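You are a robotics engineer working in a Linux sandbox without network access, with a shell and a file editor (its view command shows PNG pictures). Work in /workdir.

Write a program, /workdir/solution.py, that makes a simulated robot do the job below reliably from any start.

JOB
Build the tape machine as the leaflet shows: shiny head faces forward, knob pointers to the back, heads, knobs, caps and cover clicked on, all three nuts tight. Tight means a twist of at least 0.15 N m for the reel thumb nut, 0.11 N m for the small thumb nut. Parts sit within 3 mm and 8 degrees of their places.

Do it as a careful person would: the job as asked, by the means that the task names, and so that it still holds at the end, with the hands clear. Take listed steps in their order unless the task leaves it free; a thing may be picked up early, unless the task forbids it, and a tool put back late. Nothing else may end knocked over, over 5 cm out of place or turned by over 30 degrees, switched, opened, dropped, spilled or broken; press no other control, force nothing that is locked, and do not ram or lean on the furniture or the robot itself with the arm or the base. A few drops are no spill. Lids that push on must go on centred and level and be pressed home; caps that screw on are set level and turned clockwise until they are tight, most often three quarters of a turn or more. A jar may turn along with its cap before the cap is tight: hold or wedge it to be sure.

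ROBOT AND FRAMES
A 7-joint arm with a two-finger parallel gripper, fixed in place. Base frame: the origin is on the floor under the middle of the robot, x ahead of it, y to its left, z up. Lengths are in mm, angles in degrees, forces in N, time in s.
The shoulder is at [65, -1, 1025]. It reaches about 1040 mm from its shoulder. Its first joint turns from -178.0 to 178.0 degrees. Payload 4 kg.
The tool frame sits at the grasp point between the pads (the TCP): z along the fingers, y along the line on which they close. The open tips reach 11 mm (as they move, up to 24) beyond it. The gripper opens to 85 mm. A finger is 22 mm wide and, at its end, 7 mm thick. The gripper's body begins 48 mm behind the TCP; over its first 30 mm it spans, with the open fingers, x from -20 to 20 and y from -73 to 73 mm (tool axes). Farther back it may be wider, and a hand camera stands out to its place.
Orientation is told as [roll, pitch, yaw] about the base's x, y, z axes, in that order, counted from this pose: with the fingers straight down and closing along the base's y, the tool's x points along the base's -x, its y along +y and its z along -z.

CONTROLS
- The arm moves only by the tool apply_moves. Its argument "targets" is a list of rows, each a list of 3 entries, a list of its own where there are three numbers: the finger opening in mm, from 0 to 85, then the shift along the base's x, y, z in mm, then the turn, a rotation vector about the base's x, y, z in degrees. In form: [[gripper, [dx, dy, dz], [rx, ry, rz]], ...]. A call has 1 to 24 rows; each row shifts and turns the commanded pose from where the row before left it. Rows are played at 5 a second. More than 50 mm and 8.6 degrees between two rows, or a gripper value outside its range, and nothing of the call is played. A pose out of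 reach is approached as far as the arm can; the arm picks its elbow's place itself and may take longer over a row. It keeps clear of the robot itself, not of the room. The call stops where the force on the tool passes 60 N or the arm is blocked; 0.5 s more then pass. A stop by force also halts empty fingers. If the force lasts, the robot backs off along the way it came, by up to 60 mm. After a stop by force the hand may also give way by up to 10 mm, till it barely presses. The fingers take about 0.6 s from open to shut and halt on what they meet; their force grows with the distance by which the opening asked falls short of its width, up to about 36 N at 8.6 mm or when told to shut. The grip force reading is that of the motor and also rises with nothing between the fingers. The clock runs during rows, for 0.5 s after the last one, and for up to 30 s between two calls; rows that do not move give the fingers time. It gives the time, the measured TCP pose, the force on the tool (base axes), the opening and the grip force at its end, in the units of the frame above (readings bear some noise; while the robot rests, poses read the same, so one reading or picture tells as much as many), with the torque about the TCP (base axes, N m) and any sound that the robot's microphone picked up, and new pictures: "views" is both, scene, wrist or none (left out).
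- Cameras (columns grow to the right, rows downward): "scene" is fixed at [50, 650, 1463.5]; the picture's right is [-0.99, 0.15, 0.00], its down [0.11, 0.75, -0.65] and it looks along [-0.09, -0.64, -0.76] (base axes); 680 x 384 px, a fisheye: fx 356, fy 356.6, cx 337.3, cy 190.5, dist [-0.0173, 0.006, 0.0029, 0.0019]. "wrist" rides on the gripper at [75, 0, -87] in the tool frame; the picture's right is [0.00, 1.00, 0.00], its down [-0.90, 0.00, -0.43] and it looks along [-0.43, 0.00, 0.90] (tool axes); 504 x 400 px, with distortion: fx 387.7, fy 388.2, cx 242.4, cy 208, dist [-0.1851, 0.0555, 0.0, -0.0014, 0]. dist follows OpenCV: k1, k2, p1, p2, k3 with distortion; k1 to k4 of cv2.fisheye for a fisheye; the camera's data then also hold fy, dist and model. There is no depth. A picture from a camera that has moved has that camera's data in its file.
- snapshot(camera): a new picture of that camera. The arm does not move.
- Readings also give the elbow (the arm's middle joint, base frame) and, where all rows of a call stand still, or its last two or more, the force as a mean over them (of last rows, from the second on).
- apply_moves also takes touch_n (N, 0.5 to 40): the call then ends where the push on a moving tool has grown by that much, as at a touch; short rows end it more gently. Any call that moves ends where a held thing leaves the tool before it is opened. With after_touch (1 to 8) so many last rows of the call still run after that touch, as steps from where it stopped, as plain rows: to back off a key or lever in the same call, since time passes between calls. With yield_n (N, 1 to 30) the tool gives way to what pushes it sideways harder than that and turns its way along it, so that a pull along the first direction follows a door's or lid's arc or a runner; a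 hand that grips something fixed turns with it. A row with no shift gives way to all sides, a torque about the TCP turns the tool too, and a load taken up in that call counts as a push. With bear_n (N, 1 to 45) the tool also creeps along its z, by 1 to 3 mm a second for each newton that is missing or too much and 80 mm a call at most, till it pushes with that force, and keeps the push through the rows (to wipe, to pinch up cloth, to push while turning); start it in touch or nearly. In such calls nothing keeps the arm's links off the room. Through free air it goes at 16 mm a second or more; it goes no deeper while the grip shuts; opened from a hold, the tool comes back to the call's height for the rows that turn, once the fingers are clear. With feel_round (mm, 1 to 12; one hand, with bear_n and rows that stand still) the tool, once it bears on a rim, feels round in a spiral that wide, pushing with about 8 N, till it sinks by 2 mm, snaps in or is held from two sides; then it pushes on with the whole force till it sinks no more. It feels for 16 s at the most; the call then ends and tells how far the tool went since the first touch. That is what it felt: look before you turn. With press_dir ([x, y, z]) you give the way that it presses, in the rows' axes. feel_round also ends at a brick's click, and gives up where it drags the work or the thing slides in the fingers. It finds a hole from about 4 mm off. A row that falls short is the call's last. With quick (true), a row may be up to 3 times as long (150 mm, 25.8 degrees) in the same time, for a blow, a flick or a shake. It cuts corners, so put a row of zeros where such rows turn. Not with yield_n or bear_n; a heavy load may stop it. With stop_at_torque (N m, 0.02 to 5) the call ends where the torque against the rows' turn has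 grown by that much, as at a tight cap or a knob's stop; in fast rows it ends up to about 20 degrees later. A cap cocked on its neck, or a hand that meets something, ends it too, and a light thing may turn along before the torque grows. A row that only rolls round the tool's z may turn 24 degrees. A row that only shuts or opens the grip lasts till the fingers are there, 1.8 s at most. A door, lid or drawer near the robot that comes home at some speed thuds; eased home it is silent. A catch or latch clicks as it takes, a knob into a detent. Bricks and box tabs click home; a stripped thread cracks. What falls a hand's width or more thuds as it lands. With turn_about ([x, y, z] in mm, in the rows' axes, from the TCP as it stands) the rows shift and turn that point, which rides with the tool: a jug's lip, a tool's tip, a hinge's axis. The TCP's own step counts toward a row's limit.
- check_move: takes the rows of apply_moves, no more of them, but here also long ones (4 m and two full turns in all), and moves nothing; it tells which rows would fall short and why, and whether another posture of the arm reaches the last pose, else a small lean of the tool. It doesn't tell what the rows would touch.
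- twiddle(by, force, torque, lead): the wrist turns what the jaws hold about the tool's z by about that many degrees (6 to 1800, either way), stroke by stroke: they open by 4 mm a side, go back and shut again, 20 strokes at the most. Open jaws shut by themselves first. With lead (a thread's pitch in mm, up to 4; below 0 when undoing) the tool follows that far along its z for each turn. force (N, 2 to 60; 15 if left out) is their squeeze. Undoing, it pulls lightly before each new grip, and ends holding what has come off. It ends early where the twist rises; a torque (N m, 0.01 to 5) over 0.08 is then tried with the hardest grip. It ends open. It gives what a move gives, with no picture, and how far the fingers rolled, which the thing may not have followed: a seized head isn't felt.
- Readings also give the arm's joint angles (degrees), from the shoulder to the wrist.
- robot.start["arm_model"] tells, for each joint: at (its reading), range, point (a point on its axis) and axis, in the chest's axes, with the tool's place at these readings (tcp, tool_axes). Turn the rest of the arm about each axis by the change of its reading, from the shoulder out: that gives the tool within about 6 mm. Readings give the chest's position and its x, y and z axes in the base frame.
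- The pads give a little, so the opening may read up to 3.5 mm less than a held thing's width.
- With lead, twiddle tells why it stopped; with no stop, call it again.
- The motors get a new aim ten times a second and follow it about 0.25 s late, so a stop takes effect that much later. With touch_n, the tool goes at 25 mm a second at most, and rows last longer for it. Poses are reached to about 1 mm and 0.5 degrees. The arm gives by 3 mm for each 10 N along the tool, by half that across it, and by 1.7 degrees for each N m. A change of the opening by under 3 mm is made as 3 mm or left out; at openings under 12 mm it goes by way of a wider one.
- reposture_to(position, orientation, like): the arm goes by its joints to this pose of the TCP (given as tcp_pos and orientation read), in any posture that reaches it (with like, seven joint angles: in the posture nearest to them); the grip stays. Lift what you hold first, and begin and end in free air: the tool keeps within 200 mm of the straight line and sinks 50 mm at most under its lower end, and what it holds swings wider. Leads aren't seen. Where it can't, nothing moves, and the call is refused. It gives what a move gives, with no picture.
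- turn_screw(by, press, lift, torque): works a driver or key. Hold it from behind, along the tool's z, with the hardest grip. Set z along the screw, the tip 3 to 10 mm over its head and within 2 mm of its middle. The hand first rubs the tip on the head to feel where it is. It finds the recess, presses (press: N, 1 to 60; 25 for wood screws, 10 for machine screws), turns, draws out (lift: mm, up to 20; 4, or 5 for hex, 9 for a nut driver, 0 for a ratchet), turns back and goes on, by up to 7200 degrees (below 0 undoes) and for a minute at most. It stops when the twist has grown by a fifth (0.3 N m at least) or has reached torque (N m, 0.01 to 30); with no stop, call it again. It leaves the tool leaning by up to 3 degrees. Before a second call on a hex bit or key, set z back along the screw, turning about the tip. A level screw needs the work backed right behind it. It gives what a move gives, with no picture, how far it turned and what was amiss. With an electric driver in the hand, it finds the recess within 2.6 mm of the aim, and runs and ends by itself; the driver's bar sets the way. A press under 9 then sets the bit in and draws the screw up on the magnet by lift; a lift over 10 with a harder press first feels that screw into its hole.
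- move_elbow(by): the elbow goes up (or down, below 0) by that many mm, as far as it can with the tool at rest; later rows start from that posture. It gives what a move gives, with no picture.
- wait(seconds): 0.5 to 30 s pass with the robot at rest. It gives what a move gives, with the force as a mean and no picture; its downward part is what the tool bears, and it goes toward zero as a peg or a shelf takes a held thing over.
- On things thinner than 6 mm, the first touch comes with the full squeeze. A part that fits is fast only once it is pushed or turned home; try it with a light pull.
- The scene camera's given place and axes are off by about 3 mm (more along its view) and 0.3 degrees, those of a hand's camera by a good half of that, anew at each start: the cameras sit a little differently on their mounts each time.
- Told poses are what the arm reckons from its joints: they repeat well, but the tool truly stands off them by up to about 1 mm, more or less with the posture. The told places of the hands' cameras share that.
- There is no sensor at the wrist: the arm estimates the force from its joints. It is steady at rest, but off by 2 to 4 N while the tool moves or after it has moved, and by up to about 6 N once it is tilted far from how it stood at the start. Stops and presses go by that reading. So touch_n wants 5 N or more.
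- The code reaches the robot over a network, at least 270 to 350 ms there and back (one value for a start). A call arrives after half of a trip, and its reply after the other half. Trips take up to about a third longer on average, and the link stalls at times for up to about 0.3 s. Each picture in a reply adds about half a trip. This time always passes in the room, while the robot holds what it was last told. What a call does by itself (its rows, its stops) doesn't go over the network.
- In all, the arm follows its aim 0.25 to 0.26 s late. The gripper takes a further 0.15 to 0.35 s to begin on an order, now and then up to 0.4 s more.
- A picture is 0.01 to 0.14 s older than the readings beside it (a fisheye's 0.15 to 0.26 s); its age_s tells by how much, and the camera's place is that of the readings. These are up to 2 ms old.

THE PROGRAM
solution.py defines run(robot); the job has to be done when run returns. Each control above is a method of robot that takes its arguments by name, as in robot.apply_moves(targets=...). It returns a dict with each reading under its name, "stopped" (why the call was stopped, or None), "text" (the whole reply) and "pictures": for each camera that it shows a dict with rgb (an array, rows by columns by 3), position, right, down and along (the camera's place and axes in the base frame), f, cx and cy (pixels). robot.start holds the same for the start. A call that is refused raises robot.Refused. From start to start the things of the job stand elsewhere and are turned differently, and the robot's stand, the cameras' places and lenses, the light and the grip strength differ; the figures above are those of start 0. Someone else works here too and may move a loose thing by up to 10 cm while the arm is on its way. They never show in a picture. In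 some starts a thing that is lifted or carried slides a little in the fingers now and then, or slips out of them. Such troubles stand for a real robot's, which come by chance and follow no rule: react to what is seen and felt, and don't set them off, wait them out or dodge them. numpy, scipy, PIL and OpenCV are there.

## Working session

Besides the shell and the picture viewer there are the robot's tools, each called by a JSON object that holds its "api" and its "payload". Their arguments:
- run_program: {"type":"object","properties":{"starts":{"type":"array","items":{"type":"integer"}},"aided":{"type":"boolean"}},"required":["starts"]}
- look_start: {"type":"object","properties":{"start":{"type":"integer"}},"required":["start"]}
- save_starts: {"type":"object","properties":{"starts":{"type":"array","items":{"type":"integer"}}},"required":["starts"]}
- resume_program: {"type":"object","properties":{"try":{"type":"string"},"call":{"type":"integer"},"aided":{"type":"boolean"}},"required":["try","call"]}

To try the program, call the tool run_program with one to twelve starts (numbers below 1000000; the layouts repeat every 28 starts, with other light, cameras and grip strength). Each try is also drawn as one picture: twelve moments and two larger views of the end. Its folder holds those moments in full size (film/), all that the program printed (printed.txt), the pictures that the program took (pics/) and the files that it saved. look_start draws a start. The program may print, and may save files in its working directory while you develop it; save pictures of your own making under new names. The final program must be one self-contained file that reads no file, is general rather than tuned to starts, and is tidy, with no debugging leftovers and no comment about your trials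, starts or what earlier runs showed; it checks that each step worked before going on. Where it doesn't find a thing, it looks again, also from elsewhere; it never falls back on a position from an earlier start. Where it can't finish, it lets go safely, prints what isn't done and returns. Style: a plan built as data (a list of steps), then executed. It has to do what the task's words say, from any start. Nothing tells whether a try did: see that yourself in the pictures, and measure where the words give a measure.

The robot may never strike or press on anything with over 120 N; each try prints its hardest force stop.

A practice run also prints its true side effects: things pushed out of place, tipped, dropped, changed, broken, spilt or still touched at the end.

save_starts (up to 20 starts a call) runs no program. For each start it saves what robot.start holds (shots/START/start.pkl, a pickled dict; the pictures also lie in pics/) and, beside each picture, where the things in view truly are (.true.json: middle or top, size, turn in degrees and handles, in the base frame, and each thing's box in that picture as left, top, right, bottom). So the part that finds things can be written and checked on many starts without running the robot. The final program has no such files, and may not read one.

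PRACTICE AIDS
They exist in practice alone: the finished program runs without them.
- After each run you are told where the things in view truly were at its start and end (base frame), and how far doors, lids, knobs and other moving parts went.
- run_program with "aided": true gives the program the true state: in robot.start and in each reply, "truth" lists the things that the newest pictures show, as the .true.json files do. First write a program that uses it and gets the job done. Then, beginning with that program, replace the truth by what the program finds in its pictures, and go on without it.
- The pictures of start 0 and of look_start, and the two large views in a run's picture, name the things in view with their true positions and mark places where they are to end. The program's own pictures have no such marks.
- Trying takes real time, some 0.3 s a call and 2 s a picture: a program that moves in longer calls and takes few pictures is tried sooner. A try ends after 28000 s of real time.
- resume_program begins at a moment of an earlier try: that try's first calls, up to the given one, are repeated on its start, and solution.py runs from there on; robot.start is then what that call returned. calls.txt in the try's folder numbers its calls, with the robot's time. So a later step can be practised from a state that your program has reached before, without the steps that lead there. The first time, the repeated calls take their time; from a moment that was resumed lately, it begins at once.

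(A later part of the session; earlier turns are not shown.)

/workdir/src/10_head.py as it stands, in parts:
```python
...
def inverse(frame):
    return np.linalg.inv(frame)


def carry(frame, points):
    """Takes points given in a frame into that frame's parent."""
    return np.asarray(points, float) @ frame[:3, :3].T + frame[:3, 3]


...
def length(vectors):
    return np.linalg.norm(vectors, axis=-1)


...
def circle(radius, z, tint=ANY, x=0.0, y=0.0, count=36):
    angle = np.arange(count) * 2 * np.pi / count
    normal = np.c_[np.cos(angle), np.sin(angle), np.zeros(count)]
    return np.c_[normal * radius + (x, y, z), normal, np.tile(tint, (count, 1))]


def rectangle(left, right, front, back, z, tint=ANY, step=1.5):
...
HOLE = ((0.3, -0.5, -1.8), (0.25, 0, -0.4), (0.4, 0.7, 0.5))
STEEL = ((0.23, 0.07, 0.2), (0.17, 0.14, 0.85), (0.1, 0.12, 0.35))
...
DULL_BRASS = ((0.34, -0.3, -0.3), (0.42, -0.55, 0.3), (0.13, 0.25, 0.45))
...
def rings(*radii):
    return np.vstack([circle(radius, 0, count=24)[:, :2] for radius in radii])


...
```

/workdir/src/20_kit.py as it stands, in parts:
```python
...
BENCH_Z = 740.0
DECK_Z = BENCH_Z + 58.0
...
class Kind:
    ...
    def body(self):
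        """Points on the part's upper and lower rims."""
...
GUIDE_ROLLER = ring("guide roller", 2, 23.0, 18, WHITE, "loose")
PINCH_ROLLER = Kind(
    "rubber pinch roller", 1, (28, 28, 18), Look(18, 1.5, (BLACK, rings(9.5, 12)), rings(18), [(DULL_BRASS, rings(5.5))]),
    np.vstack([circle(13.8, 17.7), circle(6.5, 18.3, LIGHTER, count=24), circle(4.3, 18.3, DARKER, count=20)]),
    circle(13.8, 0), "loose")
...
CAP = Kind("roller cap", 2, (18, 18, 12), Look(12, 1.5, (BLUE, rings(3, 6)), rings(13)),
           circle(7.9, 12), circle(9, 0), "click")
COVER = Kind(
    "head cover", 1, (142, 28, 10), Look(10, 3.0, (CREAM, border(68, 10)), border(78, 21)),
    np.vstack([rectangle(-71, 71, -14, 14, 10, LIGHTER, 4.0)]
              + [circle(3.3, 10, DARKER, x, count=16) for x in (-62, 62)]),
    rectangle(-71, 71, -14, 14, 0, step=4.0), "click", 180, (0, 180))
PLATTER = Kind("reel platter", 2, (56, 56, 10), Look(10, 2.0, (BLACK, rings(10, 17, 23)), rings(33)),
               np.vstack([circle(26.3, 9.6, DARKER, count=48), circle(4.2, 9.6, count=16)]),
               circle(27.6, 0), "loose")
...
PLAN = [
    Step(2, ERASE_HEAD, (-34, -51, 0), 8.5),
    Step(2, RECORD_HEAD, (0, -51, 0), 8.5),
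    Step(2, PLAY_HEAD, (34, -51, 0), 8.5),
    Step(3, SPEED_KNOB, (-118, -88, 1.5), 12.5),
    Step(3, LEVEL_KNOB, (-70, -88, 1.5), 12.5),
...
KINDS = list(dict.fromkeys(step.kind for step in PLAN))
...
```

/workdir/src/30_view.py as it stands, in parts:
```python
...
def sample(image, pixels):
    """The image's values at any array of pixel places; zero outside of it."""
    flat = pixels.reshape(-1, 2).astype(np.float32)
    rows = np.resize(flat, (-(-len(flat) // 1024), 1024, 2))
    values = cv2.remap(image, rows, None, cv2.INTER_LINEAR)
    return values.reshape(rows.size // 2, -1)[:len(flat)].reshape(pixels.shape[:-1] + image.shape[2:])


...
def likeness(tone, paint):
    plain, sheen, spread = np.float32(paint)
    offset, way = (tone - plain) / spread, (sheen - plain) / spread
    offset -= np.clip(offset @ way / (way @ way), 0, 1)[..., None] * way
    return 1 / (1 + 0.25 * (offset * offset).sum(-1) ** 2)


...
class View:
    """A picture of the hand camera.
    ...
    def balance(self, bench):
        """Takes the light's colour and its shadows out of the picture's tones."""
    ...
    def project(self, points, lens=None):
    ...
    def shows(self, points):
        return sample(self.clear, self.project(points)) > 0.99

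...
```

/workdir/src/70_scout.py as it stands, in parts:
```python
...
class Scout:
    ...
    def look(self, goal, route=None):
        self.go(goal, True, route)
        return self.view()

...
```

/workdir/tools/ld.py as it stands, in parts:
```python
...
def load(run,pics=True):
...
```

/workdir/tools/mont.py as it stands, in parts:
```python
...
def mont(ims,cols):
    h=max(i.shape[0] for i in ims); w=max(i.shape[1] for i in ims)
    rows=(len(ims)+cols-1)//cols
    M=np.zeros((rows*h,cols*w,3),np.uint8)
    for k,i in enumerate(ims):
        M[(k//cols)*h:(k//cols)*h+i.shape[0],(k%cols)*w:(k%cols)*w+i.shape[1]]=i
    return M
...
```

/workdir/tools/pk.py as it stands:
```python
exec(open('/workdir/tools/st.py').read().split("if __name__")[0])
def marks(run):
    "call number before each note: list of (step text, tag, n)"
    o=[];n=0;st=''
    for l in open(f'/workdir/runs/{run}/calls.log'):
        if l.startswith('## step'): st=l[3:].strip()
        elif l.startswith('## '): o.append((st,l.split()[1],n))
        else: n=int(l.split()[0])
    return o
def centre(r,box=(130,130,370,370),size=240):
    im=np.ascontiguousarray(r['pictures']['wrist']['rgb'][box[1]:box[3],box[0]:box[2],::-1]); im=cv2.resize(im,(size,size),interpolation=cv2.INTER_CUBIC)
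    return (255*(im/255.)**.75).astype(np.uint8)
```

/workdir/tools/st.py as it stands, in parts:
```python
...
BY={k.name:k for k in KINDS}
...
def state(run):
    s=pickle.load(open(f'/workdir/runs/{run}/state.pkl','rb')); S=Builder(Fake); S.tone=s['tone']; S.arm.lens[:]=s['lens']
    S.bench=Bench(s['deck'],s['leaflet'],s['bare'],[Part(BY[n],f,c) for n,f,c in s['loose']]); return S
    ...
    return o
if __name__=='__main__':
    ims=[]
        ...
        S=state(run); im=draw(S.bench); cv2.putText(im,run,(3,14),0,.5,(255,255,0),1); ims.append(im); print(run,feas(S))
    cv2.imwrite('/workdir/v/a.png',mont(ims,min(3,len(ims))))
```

{"api": "run_program", "payload": {"starts": [2814,2815,2816,2817,2818,2819,2820,2821], "aided": true}}

```text
start 2814: the program crashed; ended at 512 s after 182 calls; force stops 0; side effects: td knob1 on the floor; td record on the floor; td cover is still touched; picture: runs/018_start2814/film.png
truly, at the start (base frame, mm): tape machine chassis middle [509.0, 74.0, 792.0], turned -91.0 degrees; reel platter middle [675.0, 153.0, 745.0], turned -71.0 degrees; full reel middle [719.0, 507.0, 752.0], turned 80.0 degrees; guide roller middle [446.0, 308.0, 749.0], turned 87.0 degrees; reel platter middle [533.0, -203.0, 745.0], turned 17.0 degrees; empty reel middle [532.0, -368.0, 752.0], turned 47.0 degrees; guide roller middle [703.0, -61.0, 749.0], turned -149.0 degrees; rubber pinch roller middle [383.0, -185.0, 749.0], turned 153.0 degrees; reel thumb nut middle [590.0, 424.0, 747.0], turned -86.0 degrees; roller cap middle [544.0, 466.0, 746.0], turned -81.0 degrees; speed knob middle [531.0, 314.0, 749.0], turned -129.0 degrees; reel thumb nut middle [693.0, -136.0, 747.0], turned 49.0 degrees; roller cap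 middle [446.0, -185.0, 746.0], turned -78.0 degrees; level knob middle [339.0, -15.0, 749.0], turned -33.0 degrees; erase head middle [337.0, 84.0, 750.0], turned 153.0 degrees; record head middle [417.0, -273.0, 750.0], turned 111.0 degrees
truly, at the end (base frame, mm): 
press r 524 lean 0 ['-1.7/5 d0.0', '-4.9/16 d0.0', '-7.3/24 d0.0', '-13.6/41 d0.0', '-1.9/6 d0.0']
press r 524 lean 0.15 ['-1.6/6 d0.0', '-2.4/17 d0.0', '-3.3/25 d0.0', '-6.7/42 d0.0', '-1.2/5 d0.0']
press r 524 lean 0.3 ['0.5/7 d0.0', '1.6/16 d-0.1', '2.4/24 d-0.2', '1.7/42 d-0.4', '0.7/6 d0.0']
press r 446 lean 0 ['0.1/7 d0.0', '-2.7/18 d0.0', '-4.0/23 d0.1', '-8.5/39 d0.2', '-0.2/6 d0.2']
press r 446 lean 0.15 ['0.9/6 d0.0', '-1.5/16 d0.0', '-2.0/24 d0.0', '-4.3/40 d0.0', '0.8/6 d0.0']
press r 446 lean 0.3 ['2.4/5 d0.0', '2.8/16 d-0.1', '2.7/24 d-0.1', '2.8/41 d-0.3', '2.0/6 d0.0']
step 2, erase head there is no clear way
erase head not seen
record head not seen
playback head not seen
speed knob not seen
level knob not seen
guide roller not seen
guide roller not seen
rubber pinch roller not seen
step 5, small thumb nut the arm did not get where it was going
step 5, left roller cap the arm did not get where it was going
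step 5, right roller cap the arm did not get where it was going
Traceback (most recent call last):
  File "solution.py", line 1426, in run
    sp=B.free_spots(k.radius+45); sp=sp[length(sp[:,:2]-SHOULDER[:2])>540]; q=sp[rng.integers(len(sp))]
                                                                                 ~~~~~~~~~~~~^^^^^^^^^
  File "numpy/random/_generator.pyx", line 677, in numpy.random._generator.Generator.integers
  File "numpy/random/_bounded_integers.pyx", line 1334, in numpy.random._bounded_integers._rand_int64
ValueError: high <= 0

start 2815: the program ran to its end; ended at 805 s after 307 calls; force stops 0; side effects: none; picture: runs/018_start2815/film.png
truly, at the start (base frame, mm): tape machine chassis middle [505.0, 30.0, 792.0], turned -2.0 degrees; reel platter middle [527.0, 212.0, 745.0], turned -36.0 degrees; full reel middle [559.0, 525.0, 752.0], turned 169.0 degrees; guide roller middle [551.0, 431.0, 749.0], turned -97.0 degrees; reel platter middle [362.0, -387.0, 745.0], turned 76.0 degrees; empty reel middle [477.0, -212.0, 752.0], turned -90.0 degrees; guide roller middle [337.0, -200.0, 749.0], turned -97.0 degrees; rubber pinch roller middle [692.0, -155.0, 749.0], turned -101.0 degrees; reel thumb nut middle [482.0, 356.0, 747.0], turned 100.0 degrees; roller cap middle [410.0, 288.0, 746.0], turned 130.0 degrees; speed knob middle [302.0, 143.0, 749.0], turned 169.0 degrees; reel thumb nut middle [307.0, -85.0, 747.0], turned -17.0 degrees; roller cap middle [363.0, -244.0, 746.0], turned -141.0 degrees; level knob middle [285.0, -13.0, 749.0], turned -13.0 degrees; erase head middle [661.0, 306.0, 750.0], turned -136.0 degrees; record head middle [554.0, -122.0, 750.0], turned -144.0 degrees
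truly, at the end (base frame, mm): tape machine chassis middle [505.0, 30.0, 792.0], turned -2.0 degrees; reel platter middle [432.0, 78.0, 806.0], turned -152.0 degrees; full reel middle [374.0, 58.0, 816.0], turned 35.0 degrees; guide roller middle [639.0, -8.0, 809.0], turned 125.0 degrees; reel platter middle [582.0, 72.0, 806.0], turned 65.0 degrees; empty reel middle [522.0, 81.0, 816.0], turned -89.0 degrees; guide roller middle [400.0, -11.0, 809.0], turned -149.0 degrees; reel thumb nut middle [544.0, 92.0, 831.0], turned -177.0 degrees; roller cap middle [420.0, 239.0, 746.0], turned 131.0 degrees; speed knob middle [383.0, -54.0, 810.0], turned 26.0 degrees; reel thumb nut middle [432.0, 78.0, 847.0], turned -23.0 degrees; roller cap middle [642.0, -6.0, 829.0], turned -75.0 degrees; level knob middle [418.0, -48.0, 808.0], turned -166.0 degrees; erase head middle [453.0, -37.0, 808.0], turned -50.0 degrees; record head middle [522.0, -27.0, 808.0], turned -2.0 degrees; playback head middle [512.0, -3.0, 812.0], turned -5.0 degrees
erase head not seen
record head not seen
playback head not seen
speed knob not seen
level knob not seen
guide roller not seen
guide roller not seen
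rubber pinch roller not seen
small thumb nut not seen
step 5, left roller cap the roller cap is no longer there
roller cap not seen
head cover not seen
reel platter not seen
reel platter not seen
full reel not seen
empty reel not seen
reel thumb nut not seen
reel thumb nut not seen

start 2816: the program ran to its end; ended at 1310 s after 347 calls; force stops 0; side effects: td guide2 on the floor; td erase on the floor; picture: runs/018_start2816/film.png
truly, at the start (base frame, mm): tape machine chassis middle [352.0, 474.0, 792.0], turned -45.0 degrees; full reel middle [213.0, 829.0, 752.0], turned 127.0 degrees; guide roller middle [519.0, 649.0, 749.0], turned -159.0 degrees; reel platter middle [492.0, 266.0, 745.0], turned -41.0 degrees; empty reel middle [716.0, 333.0, 752.0], turned -4.0 degrees; guide roller middle [498.0, 343.0, 749.0], turned 35.0 degrees; rubber pinch roller middle [450.0, 200.0, 749.0], turned -69.0 degrees; reel thumb nut middle [124.0, 576.0, 747.0], turned -169.0 degrees; roller cap middle [203.0, 647.0, 746.0], turned 22.0 degrees; speed knob middle [401.0, 727.0, 749.0], turned 38.0 degrees; reel thumb nut middle [579.0, 162.0, 747.0], turned -152.0 degrees; roller cap middle [307.0, 298.0, 746.0], turned 21.0 degrees; level knob middle [586.0, 444.0, 749.0], turned -171.0 degrees; erase head middle [93.0, 665.0, 750.0], turned 126.0 degrees; record head middle [573.0, 393.0, 750.0], turned 88.0 degrees; playback head middle [88.0, 515.0, 750.0], turned -110.0 degrees
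truly, at the end (base frame, mm): tape machine chassis middle [352.0, 474.0, 792.0], turned -45.0 degrees; reel platter middle [652.0, 277.0, 745.0], turned 135.0 degrees; full reel middle [590.0, 260.0, 762.0], turned 77.0 degrees; guide roller middle [650.0, 197.0, 751.0], turned -152.0 degrees; empty reel middle [718.0, 333.0, 752.0], turned -6.0 degrees; rubber pinch roller middle [630.0, 158.0, 755.0], turned -67.0 degrees; speed knob middle [91.0, 650.0, 749.0], turned 59.0 degrees; reel thumb nut middle [648.0, 237.0, 753.0], turned 152.0 degrees; playback head middle [654.0, 57.0, 749.0], turned 107.0 degrees; small thumb nut middle [501.0, 165.0, 746.0], turned 67.0 degrees; head cover middle [-18.0, 803.0, 745.0], turned -134.0 degrees
erase head not seen
step 2, record head the arm did not get where it was going
playback head not seen
step 3, speed knob the arm did not get where it was going
level knob not seen
guide roller not seen
guide roller not seen
rubber pinch roller not seen
step 5, small thumb nut no small thumb nut is to be seen
step 5, left roller cap the arm did not get where it was going
step 5, right roller cap the arm did not get where it was going
step 6, head cover there is no free spot on the bench
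head cover not seen
reel platter not seen
reel platter not seen
step 8, full reel the full reel could not be taken up
step 8, empty reel there is no free spot on the bench
empty reel not seen
reel thumb nut not seen
reel thumb nut not seen

start 2817: the program ran to its end; ended at 1231 s after 423 calls; force stops 0; side effects: td guide cap1 on the floor; picture: runs/018_start2817/film.png
truly, at the start (base frame, mm): tape machine chassis middle [604.0, 99.0, 792.0], turned -87.0 degrees; reel platter middle [778.0, 280.0, 745.0], turned 104.0 degrees; full reel middle [808.0, 441.0, 752.0], turned -66.0 degrees; guide roller middle [442.0, 395.0, 749.0], turned 12.0 degrees; reel platter middle [784.0, 5.0, 745.0], turned -43.0 degrees; empty reel middle [724.0, -183.0, 752.0], turned -123.0 degrees; guide roller middle [519.0, -311.0, 749.0], turned 4.0 degrees; rubber pinch roller middle [487.0, -240.0, 749.0], turned -59.0 degrees; roller cap middle [450.0, 95.0, 746.0], turned 152.0 degrees; speed knob middle [668.0, 491.0, 749.0], turned -122.0 degrees; reel thumb nut middle [550.0, -125.0, 747.0], turned 15.0 degrees; roller cap middle [451.0, -40.0, 746.0], turned 25.0 degrees; level knob middle [856.0, -319.0, 749.0], turned 158.0 degrees; erase head middle [545.0, 491.0, 750.0], turned -116.0 degrees; record head middle [435.0, -234.0, 750.0], turned 154.0 degrees; playback head middle [447.0, 208.0, 750.0], turned 24.0 degrees
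truly, at the end (base frame, mm): tape machine chassis middle [604.0, 99.0, 792.0], turned -87.0 degrees; reel platter middle [669.0, -35.0, 804.0], turned -14.0 degrees; full reel middle [645.0, 176.0, 820.0], turned -136.0 degrees; guide roller middle [551.0, 197.0, 807.0], turned -70.0 degrees; reel platter middle [623.0, 203.0, 803.0], turned -93.0 degrees; empty reel middle [618.0, 7.0, 835.0], turned 148.0 degrees; guide roller middle [574.0, -21.0, 809.0], turned -45.0 degrees; rubber pinch roller middle [549.0, -30.0, 807.0], turned 152.0 degrees; reel thumb nut middle [638.0, 11.0, 854.0], turned 117.0 degrees; speed knob middle [529.0, 198.0, 807.0], turned -88.0 degrees; reel thumb nut middle [650.0, 216.0, 827.0], turned -150.0 degrees; roller cap middle [541.0, 224.0, 804.0], turned 66.0 degrees; level knob middle [604.0, 30.0, 807.0], turned -148.0 degrees; erase head middle [436.0, 98.0, 749.0], turned 154.0 degrees; record head middle [507.0, 51.0, 807.0], turned -6.0 degrees; playback head middle [547.0, 51.0, 811.0], turned -59.0 degrees
press r 621 lean 0 ['-1.0/6 d0.0', '-5.5/16 d0.0', '-8.7/24 d0.0', '-15.7/40 d0.0', '-2.4/6 d0.0']
press r 621 lean 0.15 ['-0.9/6 d0.0', '-3.6/17 d0.0', '-5.4/25 d-0.1', '-8.7/42 d-0.2', '-1.0/6 d0.0']
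press r 621 lean 0.3 ['0.9/7 d0.0', '0.6/16 d-0.1', '-1.3/26 d-0.2', '-2.0/43 d-0.5', '-1.2/7 d0.0']
press r 452 lean 0 ['-0.8/6 d0.0', '-2.3/15 d0.0', '-5.3/25 d0.0', '-9.5/41 d0.0', '0.2/6 d0.0']
press r 452 lean 0.15 ['-0.3/6 d0.0', '-1.4/15 d0.0', '-3.9/25 d0.0', '-5.9/42 d0.0', '-1.4/6 d0.0']
press r 452 lean 0.3 ['-0.3/8 d0.0', '-0.1/17 d-0.1', '-0.9/26 d-0.1', '-0.9/43 d-0.3', '0.8/7 d-0.1']
erase head not seen
record head not seen
playback head not seen
speed knob not seen
step 3, level knob the part slipped out of the fingers
level knob not seen
guide roller not seen
guide roller not seen
rubber pinch roller not seen
step 5, small thumb nut no small thumb nut is to be seen
roller cap not seen
step 5, right roller cap no roller cap is to be seen
head cover not seen
reel platter not seen
reel platter not seen
full reel not seen
empty reel not seen
step 9, left reel thumb nut the arm did not get where it was going
reel thumb nut not seen
reel thumb nut tilt 33 z 854.0 went 20

start 2818: the program crashed; ended at 1077 s after 300 calls; force stops 0; side effects: td cover is still touched; picture: runs/018_start2818/film.png
truly, at the start (base frame, mm): tape machine chassis middle [599.0, 115.0, 792.0], turned -91.0 degrees; reel platter middle [815.0, 334.0, 745.0], turned 23.0 degrees; full reel middle [793.0, 534.0, 752.0], turned -58.0 degrees; guide roller middle [677.0, 479.0, 749.0], turned -50.0 degrees; reel platter middle [774.0, -11.0, 745.0], turned -9.0 degrees; empty reel middle [675.0, -314.0, 752.0], turned 2.0 degrees; guide roller middle [699.0, -148.0, 749.0], turned -29.0 degrees; rubber pinch roller middle [539.0, -144.0, 749.0], turned 98.0 degrees; reel thumb nut middle [593.0, 471.0, 747.0], turned 95.0 degrees; roller cap middle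 [658.0, 316.0, 746.0], turned -26.0 degrees; speed knob middle [446.0, 136.0, 749.0], turned -3.0 degrees; reel thumb nut middle [671.0, -212.0, 747.0], turned 156.0 degrees; level knob middle [756.0, 74.0, 749.0], turned 111.0 degrees; erase head middle [790.0, 126.0, 750.0], turned 101.0 degrees; record head middle [456.0, 23.0, 750.0], turned -83.0 degrees; head cover middle [484.0, 380.0, 745.0], turned -42.0 degrees
truly, at the end (base frame, mm): tape machine chassis middle [599.0, 115.0, 792.0], turned -91.0 degrees; reel platter middle [815.0, 334.0, 745.0], turned 23.0 degrees; full reel middle [793.0, 534.0, 752.0], turned -58.0 degrees; reel platter middle [774.0, -11.0, 745.0], turned -9.0 degrees; empty reel middle [675.0, -314.0, 752.0], turned 2.0 degrees; guide roller middle [633.0, 373.0, 751.0], turned -31.0 degrees; reel thumb nut middle [593.0, 471.0, 747.0], turned 95.0 degrees; roller cap middle [658.0, 316.0, 746.0], turned -26.0 degrees; speed knob middle [463.0, 219.0, 749.0], turned -5.0 degrees; reel thumb nut middle [671.0, -212.0, 747.0], turned 156.0 degrees; small thumb nut middle [491.0, 498.0, 746.0], turned -30.0 degrees; head cover middle [485.0, 381.0, 770.0], turned -41.0 degrees
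erase head not seen
record head not seen
playback head not seen
step 3, speed knob the speed knob is no longer there
level knob not seen
guide roller not seen
guide roller not seen
rubber pinch roller not seen
small thumb nut not seen
step 5, left roller cap the arm did not get where it was going
step 5, right roller cap the arm did not get where it was going
Traceback (most recent call last):
  File "solution.py", line 1426, in run
    sp=B.free_spots(k.radius+45); sp=sp[length(sp[:,:2]-SHOULDER[:2])>540]; q=sp[rng.integers(len(sp))]
                                                                                 ~~~~~~~~~~~~^^^^^^^^^
  File "numpy/random/_generator.pyx", line 677, in numpy.random._generator.Generator.integers
  File "numpy/random/_bounded_integers.pyx", line 1334, in numpy.random._bounded_integers._rand_int64
ValueError: high <= 0

start 2819: the program ran to its end; ended at 961 s after 311 calls; force stops 0; side effects: none; picture: runs/018_start2819/film.png
truly, at the start (base frame, mm): tape machine chassis middle [517.0, 0.0, 792.0], turned 3.0 degrees; reel platter middle [543.0, 284.0, 745.0], turned 13.0 degrees; full reel middle [690.0, 421.0, 752.0], turned -98.0 degrees; reel platter middle [283.0, -365.0, 745.0], turned -22.0 degrees; empty reel middle [699.0, -267.0, 752.0], turned -147.0 degrees; guide roller middle [479.0, -221.0, 749.0], turned 138.0 degrees; rubber pinch roller middle [457.0, -294.0, 749.0], turned -22.0 degrees; reel thumb nut middle [633.0, 288.0, 747.0], turned 38.0 degrees; reel thumb nut middle [297.0, 40.0, 747.0], turned 137.0 degrees; roller cap middle [565.0, -150.0, 746.0], turned 91.0 degrees; level knob middle [394.0, -384.0, 749.0], turned -172.0 degrees; record head middle [507.0, -346.0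, 750.0], turned 130.0 degrees; small thumb nut middle [438.0, -165.0, 746.0], turned 114.0 degrees; head cover middle [372.0, 321.0, 745.0], turned 131.0 degrees
truly, at the end (base frame, mm): tape machine chassis middle [517.0, 0.0, 792.0], turned 3.0 degrees; reel platter middle [437.0, 94.0, 803.0], turned 131.0 degrees; full reel middle [494.0, 61.0, 816.0], turned 152.0 degrees; guide roller middle [395.0, -12.0, 807.0], turned -138.0 degrees; reel platter middle [619.0, 62.0, 804.0], turned -15.0 degrees; empty reel middle [590.0, 48.0, 827.0], turned -150.0 degrees; guide roller middle [479.0, -221.0, 749.0], turned 138.0 degrees; rubber pinch roller middle [640.0, -80.0, 807.0], turned -113.0 degrees; reel thumb nut middle [396.0, 32.0, 811.0], turned -55.0 degrees; speed knob middle [412.0, -109.0, 809.0], turned 67.0 degrees; reel thumb nut middle [590.0, 48.0, 847.0], turned 166.0 degrees; roller cap middle [577.0, -244.0, 746.0], turned 83.0 degrees; level knob middle [466.0, -85.0, 809.0], turned -46.0 degrees; erase head middle [473.0, -61.0, 807.0], turned -100.0 degrees; record head middle [519.0, -53.0, 816.0], turned 1.0 degrees; playback head middle [553.0, -52.0, 816.0], turned 3.0 degrees
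erase head not seen
record head not seen
playback head not seen
speed knob not seen
level knob not seen
guide roller not seen
guide roller not seen
rubber pinch roller not seen
step 5, small thumb nut no small thumb nut is to be seen
step 5, left roller cap the roller cap is no longer there
roller cap not seen
head cover not seen
reel platter not seen
reel platter not seen
full reel not seen
empty reel not seen
reel thumb nut not seen
reel thumb nut not seen

start 2820: the program crashed; ended at 885 s after 274 calls; force stops 0; side effects: td cover is still touched; picture: runs/018_start2820/film.png
truly, at the start (base frame, mm): tape machine chassis middle [521.0, -27.0, 792.0], turned 167.0 degrees; reel platter middle [580.0, 245.0, 745.0], turned -175.0 degrees; full reel middle [530.0, 394.0, 752.0], turned -135.0 degrees; guide roller middle [305.0, 88.0, 749.0], turned 11.0 degrees; reel platter middle [726.0, -270.0, 745.0], turned 111.0 degrees; empty reel middle [513.0, -439.0, 752.0], turned 11.0 degrees; rubber pinch roller middle [500.0, -316.0, 749.0], turned 24.0 degrees; reel thumb nut middle [403.0, 207.0, 747.0], turned 1.0 degrees; roller cap middle [511.0, 208.0, 746.0], turned -76.0 degrees; speed knob middle [682.0, 309.0, 749.0], turned 165.0 degrees; level knob middle [317.0, -217.0, 749.0], turned 21.0 degrees; erase head middle [450.0, 208.0, 750.0], turned 134.0 degrees; playback head middle [353.0, 219.0, 750.0], turned -144.0 degrees; head cover middle [321.0, 329.0, 745.0], turned 90.0 degrees
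truly, at the end (base frame, mm): 
press r 454 lean 0 ['-1.6/5 d0.0', '-5.4/16 d0.0', '-5.9/23 d0.0', '-12.2/38 d0.0', '-2.4/7 d0.0']
press r 454 lean 0.15 ['-1.9/6 d0.0', '-3.3/18 d0.0', '-3.8/24 d0.0', '-7.4/45 d0.0', '-1.5/6 d0.1']
press r 454 lean 0.3 ['-1.5/7 d0.0', '-1.6/16 d0.0', '-2.6/26 d0.0', '-3.4/43 d-0.2', '-1.9/7 d0.0']
press r 493 lean 0 ['-0.0/5 d0.0', '-3.3/16 d0.1', '-5.6/24 d0.1', '-10.4/41 d0.1', '0.4/5 d0.1']
press r 493 lean 0.15 ['-0.1/5 d0.0', '-1.4/16 d0.0', '-2.4/24 d0.0', '-6.1/42 d-0.1', '0.0/5 d0.0']
press r 493 lean 0.3 ['0.7/6 d0.0', '1.2/16 d-0.1', '0.1/25 d-0.2', '-1.0/42 d-0.3', '0.9/6 d0.0']
erase head not seen
step 2, record head the part slipped out of the fingers
record head not seen
playback head not seen
speed knob not seen
level knob not seen
guide roller not seen
guide roller not seen
step 4, rubber pinch roller the arm did not get where it was going
step 5, small thumb nut no small thumb nut is to be seen
roller cap tilt 0 z 746.0 went 110
step 5, right roller cap there is no clear way
roller cap not seen
Traceback (most recent call last):
  File "solution.py", line 1426, in run
    sp=B.free_spots(k.radius+45); sp=sp[length(sp[:,:2]-SHOULDER[:2])>540]; q=sp[rng.integers(len(sp))]
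                                                                                 ~~~~~~~~~~~~^^^^^^^^^
  File "numpy/random/_generator.pyx", line 677, in numpy.random._generator.Generator.integers
  File "numpy/random/_bounded_integers.pyx", line 1334, in numpy.random._bounded_integers._rand_int64
ValueError: high <= 0

start 2821: the program ran to its end; ended at 876 s after 321 calls; force stops 0; side effects: none; picture: runs/018_start2821/film.png
truly, at the start (base frame, mm): tape machine chassis middle [481.0, -22.0, 792.0], turned -90.0 degrees; reel platter middle [527.0, 193.0, 745.0], turned 1.0 degrees; full reel middle [745.0, 249.0, 752.0], turned -67.0 degrees; guide roller middle [305.0, 259.0, 749.0], turned 53.0 degrees; reel platter middle [492.0, -419.0, 745.0], turned -110.0 degrees; empty reel middle [379.0, -390.0, 752.0], turned -171.0 degrees; guide roller middle [378.0, -223.0, 749.0], turned -29.0 degrees; reel thumb nut middle [363.0, 179.0, 747.0], turned 176.0 degrees; roller cap middle [324.0, 116.0, 746.0], turned -72.0 degrees; speed knob middle [629.0, 404.0, 749.0], turned 177.0 degrees; reel thumb nut middle [366.0, -289.0, 747.0], turned 136.0 degrees; roller cap middle [336.0, -11.0, 746.0], turned -48.0 degrees; level knob middle [613.0, -275.0, 749.0], turned 28.0 degrees; erase head middle [318.0, 185.0, 750.0], turned -123.0 degrees; record head middle [326.0, -77.0, 750.0], turned -66.0 degrees; playback head middle [596.0, 341.0, 750.0], turned -144.0 degrees
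truly, at the end (base frame, mm): tape machine chassis middle [481.0, -22.0, 792.0], turned -90.0 degrees; reel platter middle [488.0, -151.0, 804.0], turned 13.0 degrees; full reel middle [505.0, -3.0, 816.0], turned -140.0 degrees; guide roller middle [411.0, -148.0, 807.0], turned -104.0 degrees; reel platter middle [526.0, 53.0, 806.0], turned 180.0 degrees; empty reel middle [585.0, -115.0, 810.0], turned 116.0 degrees; guide roller middle [430.0, 105.0, 807.0], turned 42.0 degrees; rubber pinch roller middle [399.0, -116.0, 809.0], turned 164.0 degrees; reel thumb nut middle [526.0, 53.0, 847.0], turned 81.0 degrees; roller cap middle [469.0, 74.0, 804.0], turned 61.0 degrees; speed knob middle [393.0, 96.0, 810.0], turned -104.0 degrees; reel thumb nut middle [486.0, -64.0, 805.0], turned 43.0 degrees; roller cap middle [443.0, -109.0, 804.0], turned 110.0 degrees; level knob middle [431.0, 64.0, 807.0], turned -87.0 degrees; erase head middle [391.0, -51.0, 807.0], turned -34.0 degrees; record head middle [427.0, -39.0, 807.0], turned 6.0 degrees
erase head not seen
record head not seen
playback head not seen
speed knob not seen
level knob not seen
guide roller not seen
guide roller not seen
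rubber pinch roller not seen
small thumb nut not seen
roller cap not seen
roller cap not seen
head cover not seen
reel platter not seen
reel platter not seen
full reel not seen
empty reel not seen
reel thumb nut not seen
reel thumb nut not seen
```

```bash
cd /workdir
cat > /tmp/a.py <<'E'
exec(open('/workdir/tools/pk.py').read())
D=[]
for st in range(2814,2822):
    run=f'018_start{st}'; R=load(run); s=pickle.load(open(f'runs/{run}/state.pkl','rb')); o=[]; prev=[]
    for i,step in enumerate(PLAN):
        if not os.path.exists(f'runs/{run}/drop{i}.pkl'): continue
        d=pickle.load(open(f'runs/{run}/drop{i}.pkl','rb')); n0,n1,n2=d['n']; k=step.kind
        old=[t['centre'] for x in R[:n0-3] for t in x[3].get('truth') or [] if t['name']==k.name]
        c=[t for x in R[n0+1:n2+1] if x[3]['pictures'] for t in x[3].get('truth') or [] if t['name']==k.name and not any(length(np.array(t['centre'])-q)<3 for q in old)]
        if not c: o.append(f'{k.name[:6]}?'); continue
        t=c[-1]; o.append(f"{k.name[:6]} t{t.get('tilt')} z{t['centre'][2]:.0f} w{length(np.array(t['centre'][:2])-d['left'][:2]):.0f}"+('*' if length(np.array(c[0]['centre'])-t['centre'])>2 else ''))
        V=[x[3] for x in R[n0+1:n2+1] if x[3]['pictures']]
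        others=[u for r in V for u in r['truth'] if u['name'] in BY and (u['name']!=k.name or length(np.array(u['centre'])-t['centre'])>8)]
        D.append(dict(run=run,step=i,truth=t,left=d['left'],lens=s['lens'],tone=s['tone'],deck=s['deck'],others=others,V=[{**{a:r[a] for a in('tcp_pos','orientation','gripper_width')},'pictures':{'wrist':{**r['pictures']['wrist'],'rgb':cv2.imencode('.png',r['pictures']['wrist']['rgb'])[1]}}} for r in V]))
    print(st,'; '.join(o))
print(len(D),D[3]['truth'])
pickle.dump(D,open('dev/stray.pkl','wb'))
E
python3 /tmp/a.py
```

```text
2814 erase  t0 z750 w2; record t90 z9 w726; playba t90 z749 w88; speed  t90 z11 w462; level  t180 z749 w131; guide  t180 z749 w69; guide  t90 z751 w28; rubber?
2815 erase  t32 z812 w13; record t0 z808 w3; playba?; speed  t0 z810 w1; level  t144 z812 w24; guide  t137 z812 w30; guide  t90 z809 w12; rubber t0 z749 w63; small ?; roller t75 z829 w12; head c?; reel p t0 z805 w1; reel p t0 z805 w1; full r t9 z816 w48; empty  t31 z834 w7; reel t t0 z847 w1; reel t t147 z831 w43
2816 erase  t180 z10 w290; playba t90 z749 w30; level  t90 z751 w74; guide  t90 z11 w810; guide  t90 z751 w48; rubber t90 z755 w65; head c t0 z745 w7; reel p t0 z745 w25; reel p t180 z745 w41; empty ?; reel t t90 z753 w34; reel t t90 z753 w77
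2817 erase  t90 z749 w124; record t90 z807 w58; playba t30 z811 w4; speed  t0 z807 w3; level  t0 z807 w54; guide  t0 z807 w0; guide  t0 z809 w2; rubber t180 z807 w35; roller t180 z804 w12; head c?; reel p t59 z824 w2; reel p t179 z804 w48; full r?; empty  t33 z835 w25; reel t t177 z827 w37; reel t t33 z854 w20
2818 erase  t90 z749 w45; record t90 z749 w103; playba t0 z750 w5; level  t90 z751 w86; guide  t90 z751 w16; guide  t90 z751 w48; rubber t180 z749 w51; small  t180 z746 w29
2819 erase  t90 z807 w12; record t4 z816 w2; playba t4 z816 w3; speed  t90 z809 w15; level  t90 z809 w14; guide  t180 z807 w16; guide ?; rubber t0 z807 w2; roller t90 z807 w68; head c?; reel p?; reel p t2 z804 w1*; full r t6 z816 w47; empty  t5 z827 w1; reel t t90 z811 w52; reel t t0 z847 w1
2820 erase  t180 z750 w57; record t90 z807 w75; playba t90 z749 w55; speed  t90 z751 w134; level  t90 z751 w72; guide ?; guide  t90 z57 w580; roller t0 z746 w110; roller t0 z746 w2
2821 erase  t90 z807 w67; record t90 z807 w17; playba t90 z807 w23; speed  t0 z810 w1; level  t0 z807 w1; guide  t0 z807 w1; guide  t0 z807 w7; rubber t0 z809 w2; small ?; roller t0 z804 w26; roller t180 z804 w30; head c?; reel p t0 z805 w2; reel p t179 z804 w52; full r t7 z816 w52; empty  t37 z837 w15; reel t t0 z847 w1; reel t t180 z805 w37
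91 {'name': 'speed knob', 'centre': [-55.0, 396.0, 11.0], 'size': [22.0, 22.0, 18.0], 'yaw': 118.0, 'tilt': 90, 'foot_top_z': [-3.0, 24.0]}
```

```bash
cd /workdir; cat > tools/sd.py <<'E'
exec(open('/workdir/tools/pk.py').read())
def strays(): return [e for e in pickle.load(open('/workdir/dev/stray.pkl','rb')) if e['truth']['centre'][2]>700]
def vws(e): return [View({**r,'pictures':{'wrist':{**r['pictures']['wrist'],'rgb':cv2.imdecode(r['pictures']['wrist']['rgb'],1)}}},e['lens']).balance(e['tone']) for r in e['V']]
def cut(v,c,half,size=150):
    u=v.project(np.array([c],float))[0]; h=half*390/length(v.eye-c); s=size/2/h; M=np.array([[s,0,size/2-s*u[0]],[0,s,size/2-s*u[1]]])
    im=cv2.warpAffine(np.ascontiguousarray(v.told['rgb'][...,::-1]),M,(size,size),flags=cv2.INTER_CUBIC); return (255*(im/255.)**.7).astype(np.uint8),M
E
cat > /tmp/a.py <<'E'
exec(open('/workdir/tools/sd.py').read())
D=strays(); ims=[]
for j,e in sorted(enumerate(D),key=lambda x:x[1]['step']):
    t=e['truth']; k=BY[t['name']]
    if t['tilt']<20: continue
    V=vws(e); c=np.array(t['centre'])
    V=[v for v in V if v.shows(c[None]).all()]
    for v in (V[:1]+V[-1:] if t['tilt']>130 else V[:1]):
        im,_=cut(v,c,k.radius*1.2+10,140); cv2.putText(im,f"{j} {k.name[:6]} {t['tilt']}",(2,11),0,.4,(0,255,255),1); ims.append(im)
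cv2.imwrite('/workdir/v/a.png',mont(ims,10))
E
python3 /tmp/a.py
```

```text
(no output)
```

View /workdir/v/a.png

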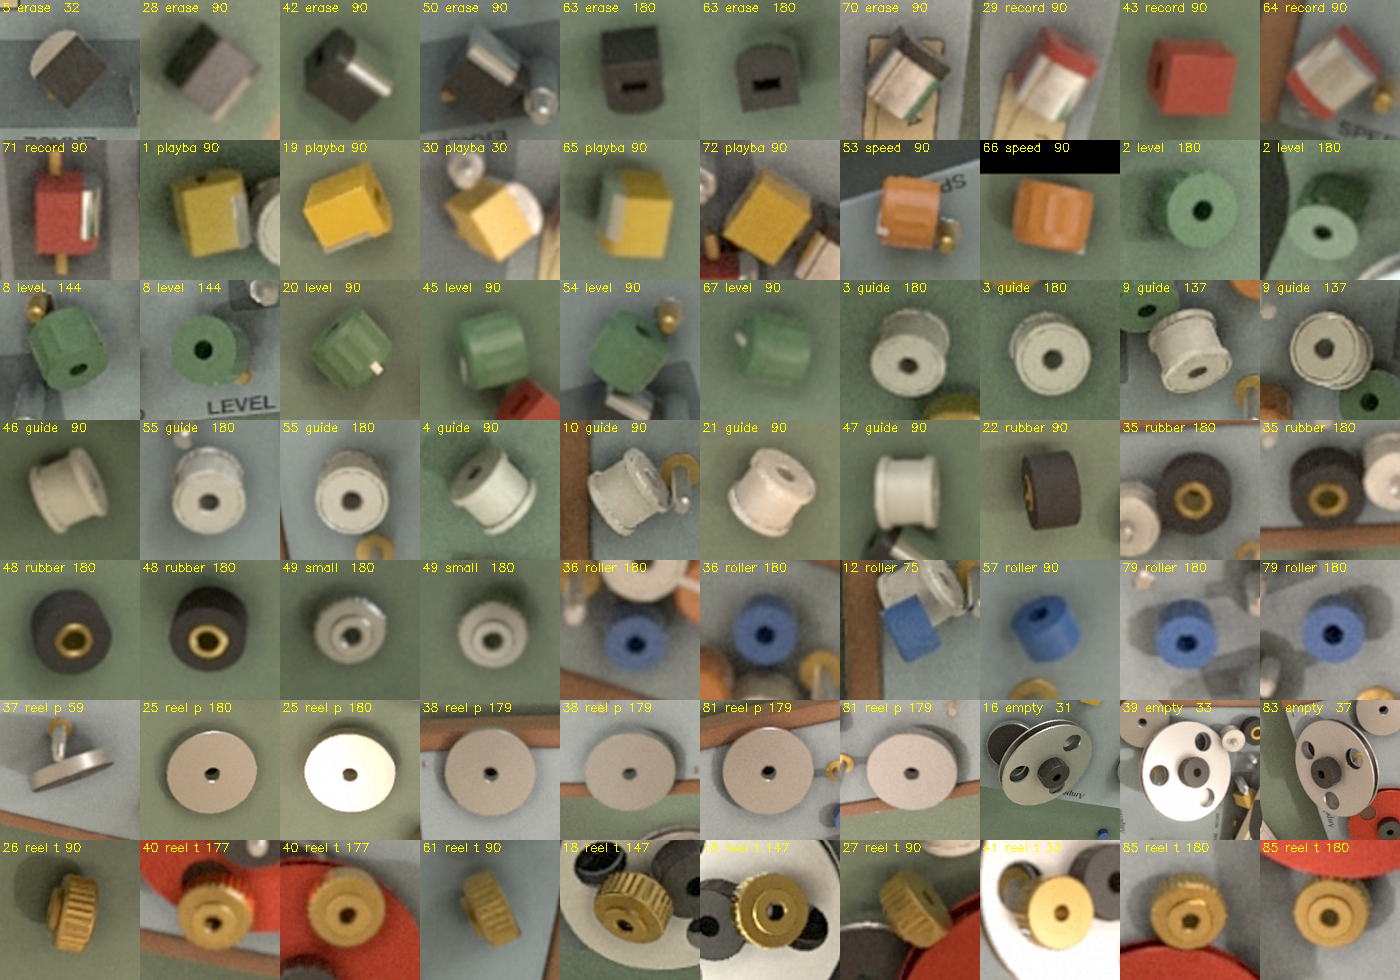

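```bash
cd /workdir; cat > tools/sp.py <<'E'
exec(open('/workdir/tools/sd.py').read())
import time
def prism(corners, low, high, step):
    ends = np.roll(corners, -1, 0)
    along = (ends - corners) / length(ends - corners)[:, None]
    normals = np.c_[along[:, 1], -along[:, 0], np.zeros(len(along))]
    def spaced(a, b):
        count = max(1, round(length(np.atleast_1d(b - a)) / step))
        return np.linspace(a, b, 2 * count + 1)[1::2]
    rows = []
    for a, b, way, normal, before in zip(corners, ends, along, normals, np.roll(normals, 1, 0)):
        rows += [(*p, z, *way, 0, *normal, 0, 0, up) for p in spaced(a, b) for z, up in ((low, -1), (high, 1))]
        rows += [(*a, z, 0, 0, 1, *normal, *before) for z in spaced(low, high)]
    return np.array(rows)
def marks(outline, up):
    n=len(outline)
    return np.c_[outline[:, :3], np.cross((0, 0, 1), outline[:, 3:6]), np.tile((0,0,up,0,0,0),(n,1))]
def flat(points,z,up): return np.c_[points,np.full(len(points),z),np.tile((0,0,up),(len(points),1))]
def rnd(r,n=20): return circle(r,0,count=n)[:,:2]
def solid(k):
    h=k.height; c=lambda r,z,n=12,x=0: circle(r,z,count=n,x=x); none=np.zeros((0,9)); P=k.look.face[0]; under=side=P; lo,hi=0,h; step=3.; hole=[(HOLE,flat(rings(1)[::6],0,-1))]; extra=[]
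    if 'head' in k.name and k is not COVER:
        co=np.array([(9,-7),(9,7),(-9,7),(-9,-7),(-6.5,-10.4),(-2.4,-11.8),(2.4,-11.8),(6.5,-10.4)]); top=rectangle(-9,9,-7,7,h,step=2.5); top=top[top[:,4]<0]; bot=rectangle(-4.2,4.2,-1.6,1.6,0,step=1.5)
    elif k is COVER: co=np.array([(71,-14),(71,14),(-71,14),(-71,-14.)]); top=np.vstack([c(3.3,h,8,x) for x in(-62,62)]); bot=top*(1,1,0,1,1,1,1,1,1); step=6; hole=[]
    elif k.hub: co=rnd(50,36); hi=12.4; top=c(14.8,24,16); bot=c(4.2,0); step=6
    elif k is PLATTER: co=rnd(28,28); top=c(4.2,h); bot=c(4.2,0); under=side=STEEL; step=5
    elif k.torque: co=rnd(k.radius+.2); lo=3; top=c(3.2,h); bot=np.vstack([c(3.2,0),c(.66*k.radius,0,16)])
    elif k is CAP: co=rnd(9); top=none; bot=c(3,0); extra=[(P,flat(rings(1)[::6],h,1))]
    elif k is PINCH_ROLLER: co=rnd(14); top=c(6.5,h); bot=c(6.5,0); hole=[(DULL_BRASS,flat(rings(5.5)[::3],0,-1))]
    elif k is GUIDE_ROLLER: co=rnd(11.3); top=c(3.2,h); bot=c(3.2,0)
    else: co=rnd(10.8); top=k.outline[36::2]; bot=c(3,0)
    R=prism(co,lo,hi,step); up=R[:,5]==1; S=R[up][:,[0,1,2,6,7,8]]; S=S[::max(1,len(S)//30)|1]
    if 'head' in k.name and k is not COVER:
        Q=np.array([(x*.9,y*.9,z,nx,ny,0) for z in(5,10,15) for x,y,nx,ny in((10,-3,1,0),(10,4,1,0),(-10,-3,-1,0),(-10,4,-1,0),(-4,7.8,0,1),(4,7.8,0,1))]); S=Q
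    f=k.look.face[1]; f=f[::max(1,len(f)//12)|1]; fu=f[length(f)>4.5]
    skin=[(P,flat(f,hi,1)),(under,flat(fu,lo,-1)),(side,S)]
    det=[(p,flat(q[::max(1,len(q)//4)],h,1)) for p,q in k.look.marks]+hole+extra
    return np.vstack([R,marks(top,1),marks(bot,-1)]),skin,det
SOL={k:solid(k) for k in KINDS}
def loose(p,a=1.25,b=2): return (p[0],p[1],np.array(p[2])*(a,a,b))
PAR=dict(b=.3,bi=.15,wp=1.,wd=.3)
class Sight:
    def __init__(s,v,k):
        s.v=v; s.R,skin,det=SOL[k]; s.skin=[(likeness(v.tone,loose(p))*v.clear+.4*(1-v.clear),q) for p,q in skin]; s.det=[(likeness(v.tone,loose(p))*v.clear+.4*(1-v.clear),q) for p,q in det]
    def score(s,F,blur):
        v=s.v; R=s.R; H=len(F); rot,t=F[:,:3,:3],F[:,:3,3]
        eye=np.einsum('hji,hj->hi',rot,v.eye-t); dist=length(eye)[:,None]
        face=lambda p,n:(eye@n.T-(p*n).sum(1))/dist
        a,b=face(R[:,:3],R[:,6:9]),face(R[:,:3],R[:,9:]); mark=~R[:,9:].any(1); sharp=(R[:,6:9]*R[:,9:]).sum(1)<.5
        inner=(a>0)&(b>0)&sharp; h,i=np.nonzero(np.where(mark,a>.25,((a>0)!=(b>0))|inner))
        w=lambda p:np.einsum('nij,nj->ni',rot[h],p)
        P=w(R[i,:3])+t[h]; u=v.project(P); d=v.project(P+.1*w(R[i,3:6]))-u; L=length(d)+1e-9; along=d/L[:,None]*blur; across=along[:,::-1]*(1,-1); L=np.minimum(L*dist[h,0]/39,1)
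        x,y=sample(v.rgb,u+across),sample(v.rgb,u-across)
        e=np.maximum(length(x-y)-length(sample(v.rgb,u+along)-sample(v.rgb,u-along)),0); e/=e+6+.04*length(x+y)
        E=np.bincount(h,(e-np.where(inner[h,i],PAR['bi'],PAR['b']))*L*sample(v.clear,u),H)/(R[:,5]==0).sum()*2.5
        def paints(patches):
            tot=wt=0
            for m,q in patches:
                c=np.maximum(face(q[:,:3],q[:,3:]),0); h,i=np.nonzero(c>.15)
                if len(h): tot=tot+np.bincount(h,c[h,i]*(sample(m,v.project(np.einsum('nij,nj->ni',rot[h],q[i,:3])+t[h]))-.5),H)/len(q); wt=wt+(c*(c>.15)).mean(1)
            return tot,wt
        p,wt=paints(s.skin); dd,_=paints(s.det)
        return np.c_[E,p/(wt+1e-3)+0*E,dd+0*E]
def total(S,F,blur): return np.mean([s.score(F,blur) for s in S],0)@(1,PAR['wp'],PAR['wd'])
def fit(V,k,c,level,seed=0,N=3000,M=500):
    rng=np.random.default_rng(seed); S=[Sight(v,k) for v in V]; mid=np.array([0,k.middle,k.height/2]); body=SOL[k][0][::3,:3]-mid
    def frames(rot,cs):
        m=rot.as_matrix(); cs=cs.copy(); cs[:,2]=np.maximum(cs[:,2],level-(m[:,2]@body.T).min(1)); F=np.tile(np.eye(4),(len(cs),1,1)); F[:,:3,:3]=m; F[:,:3,3]=cs-m@mid; return F,cs
    rest=np.c_[rng.choice([0,90,180,270],N),rng.choice([0,90,90,180] if k.radius<20 else [0,0,180],N),rng.uniform(0,360,N)]
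    free=rng.random(N)<.4; rest[free,0]=rng.uniform(0,360,free.sum()); rest[free,1]=np.degrees(np.arccos(rng.uniform(-1,1,free.sum()))) if k.radius<20 else rest[free,1]+rng.normal(0,25,free.sum())
    rot=Rotation.from_euler('zyz',rest,degrees=True); sp=3+k.radius/6; cs=c+rng.normal(0,sp,(N,3)); cs[~free,2]=0
    px=390/np.mean([length(v.eye-c) for v in V])
    for it,s in enumerate(np.geomspace(.7*sp,.25,14)):
        F,cs=frames(rot,cs); sc=total(S,F,max(1,1.2*s*px)); o=np.argsort(-sc); keep=[]
        # best few of each way up
        ax=F[:,:3,2]; cell=np.round(ax*1.2).astype(int)@(1,3,9)
        for ce in sorted(set(cell),key=lambda x:-sc[cell==x].max())[:max(2,10-it)]: keep+=list(o[cell[o]==ce][:5])
        best=F[o[0]],sc[o[0]]; keep=np.array(keep); j=np.r_[keep,rng.choice(keep,M)]; n=(np.arange(len(j))>=len(keep))[:,None]*rng.uniform(.2,1,(len(j),1))
        rot=Rotation.from_rotvec(n*rng.normal(0,1.3*s/k.radius,(len(j),3)))*rot[j]; cs=cs[j]+n*rng.normal(0,.8*s,(len(j),3))
    return best
def tilt(f): return np.degrees(np.arccos(np.clip(f[2,2],-1,1)))
def overlay(v,k,f,c,size=140):
    im,M=cut(v,c,k.radius*1.2+10,size); R=SOL[k][0]; e=carry(inverse(f),v.eye)-R[:,:3]; a,b=(e*R[:,6:9]).sum(1)>0,(e*R[:,9:]).sum(1)>0
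    for p in v.project(carry(f,R[(a!=b)|(a&b&(R[:,5]==0)),:3]))@M[:,:2].T+M[:,2]: cv2.circle(im,tuple((p*16).astype(int).tolist()),12,(255,0,255),-1,cv2.LINE_AA,4)
    return im
def trial(j):
    e=D[j]; t=e['truth']; k=BY[t['name']]; c=np.array(t['centre']); V=[v for v in vws(e) if v.shows(c[None]).all()]
    if len(V)<2: return None
    t0=time.process_time(); f,s=fit(V,k,c+np.random.default_rng(j).normal(0,2+k.radius/10,3),DECK_Z if c[2]>795 else BENCH_Z)
    dt=tilt(f)-t['tilt']; flip=abs(180-tilt(f)-t['tilt'])
    if k in(GUIDE_ROLLER,PINCH_ROLLER) and flip<abs(dt): dt=flip
    d=length(carry(f,(0,k.middle,k.height/2))-c); bad=d>2.5+k.radius/40 or abs(dt)>12
    ims=[overlay(v,k,f,c) for v in V[:2]]; cv2.putText(ims[0],f"{j} {k.name[:6]} {t['tilt']}>{tilt(f):.0f}",(2,11),0,.4,(0,255,255),1); cv2.putText(ims[1],f"d{d:.1f} s{s:.2f}",(2,11),0,.4,(0,255,255),1)
    return j,bad,d,dt,s,time.process_time()-t0,ims
if __name__=='__main__':
    from multiprocessing import Pool
    cv2.setNumThreads(0); D=strays()
    for a in sys.argv[1:]: x,y=a.split('='); PAR[x]=float(y)
    o=[x for x in Pool(2).map(trial,range(len(D))) if x]; g=[x for x in o if not x[1]]
    print(len(o),'bad',len(o)-len(g),[x[0] for x in o if x[1]],'d',np.mean([x[2] for x in g]).round(2),'dt',np.std([x[3] for x in g]).round(1),'score',np.percentile([x[4] for x in g],[0,10,50,100]),'cpu',np.mean([x[5] for x in o]).round(1))
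    cv2.imwrite('/workdir/v/a.png',mont([i for x in o if x[1] for i in x[6]],10))
E
time python3 tools/sp.py
```

```text
86 bad 14 [14, 20, 23, 28, 29, 42, 50, 54, 64, 65, 67, 70, 71, 80] d 1.25 dt 2.6 score [0.54 0.8  1.07 1.35] cpu 0.8
real	0m39.645s
user	1m15.105s
sys	0m1.966s
```

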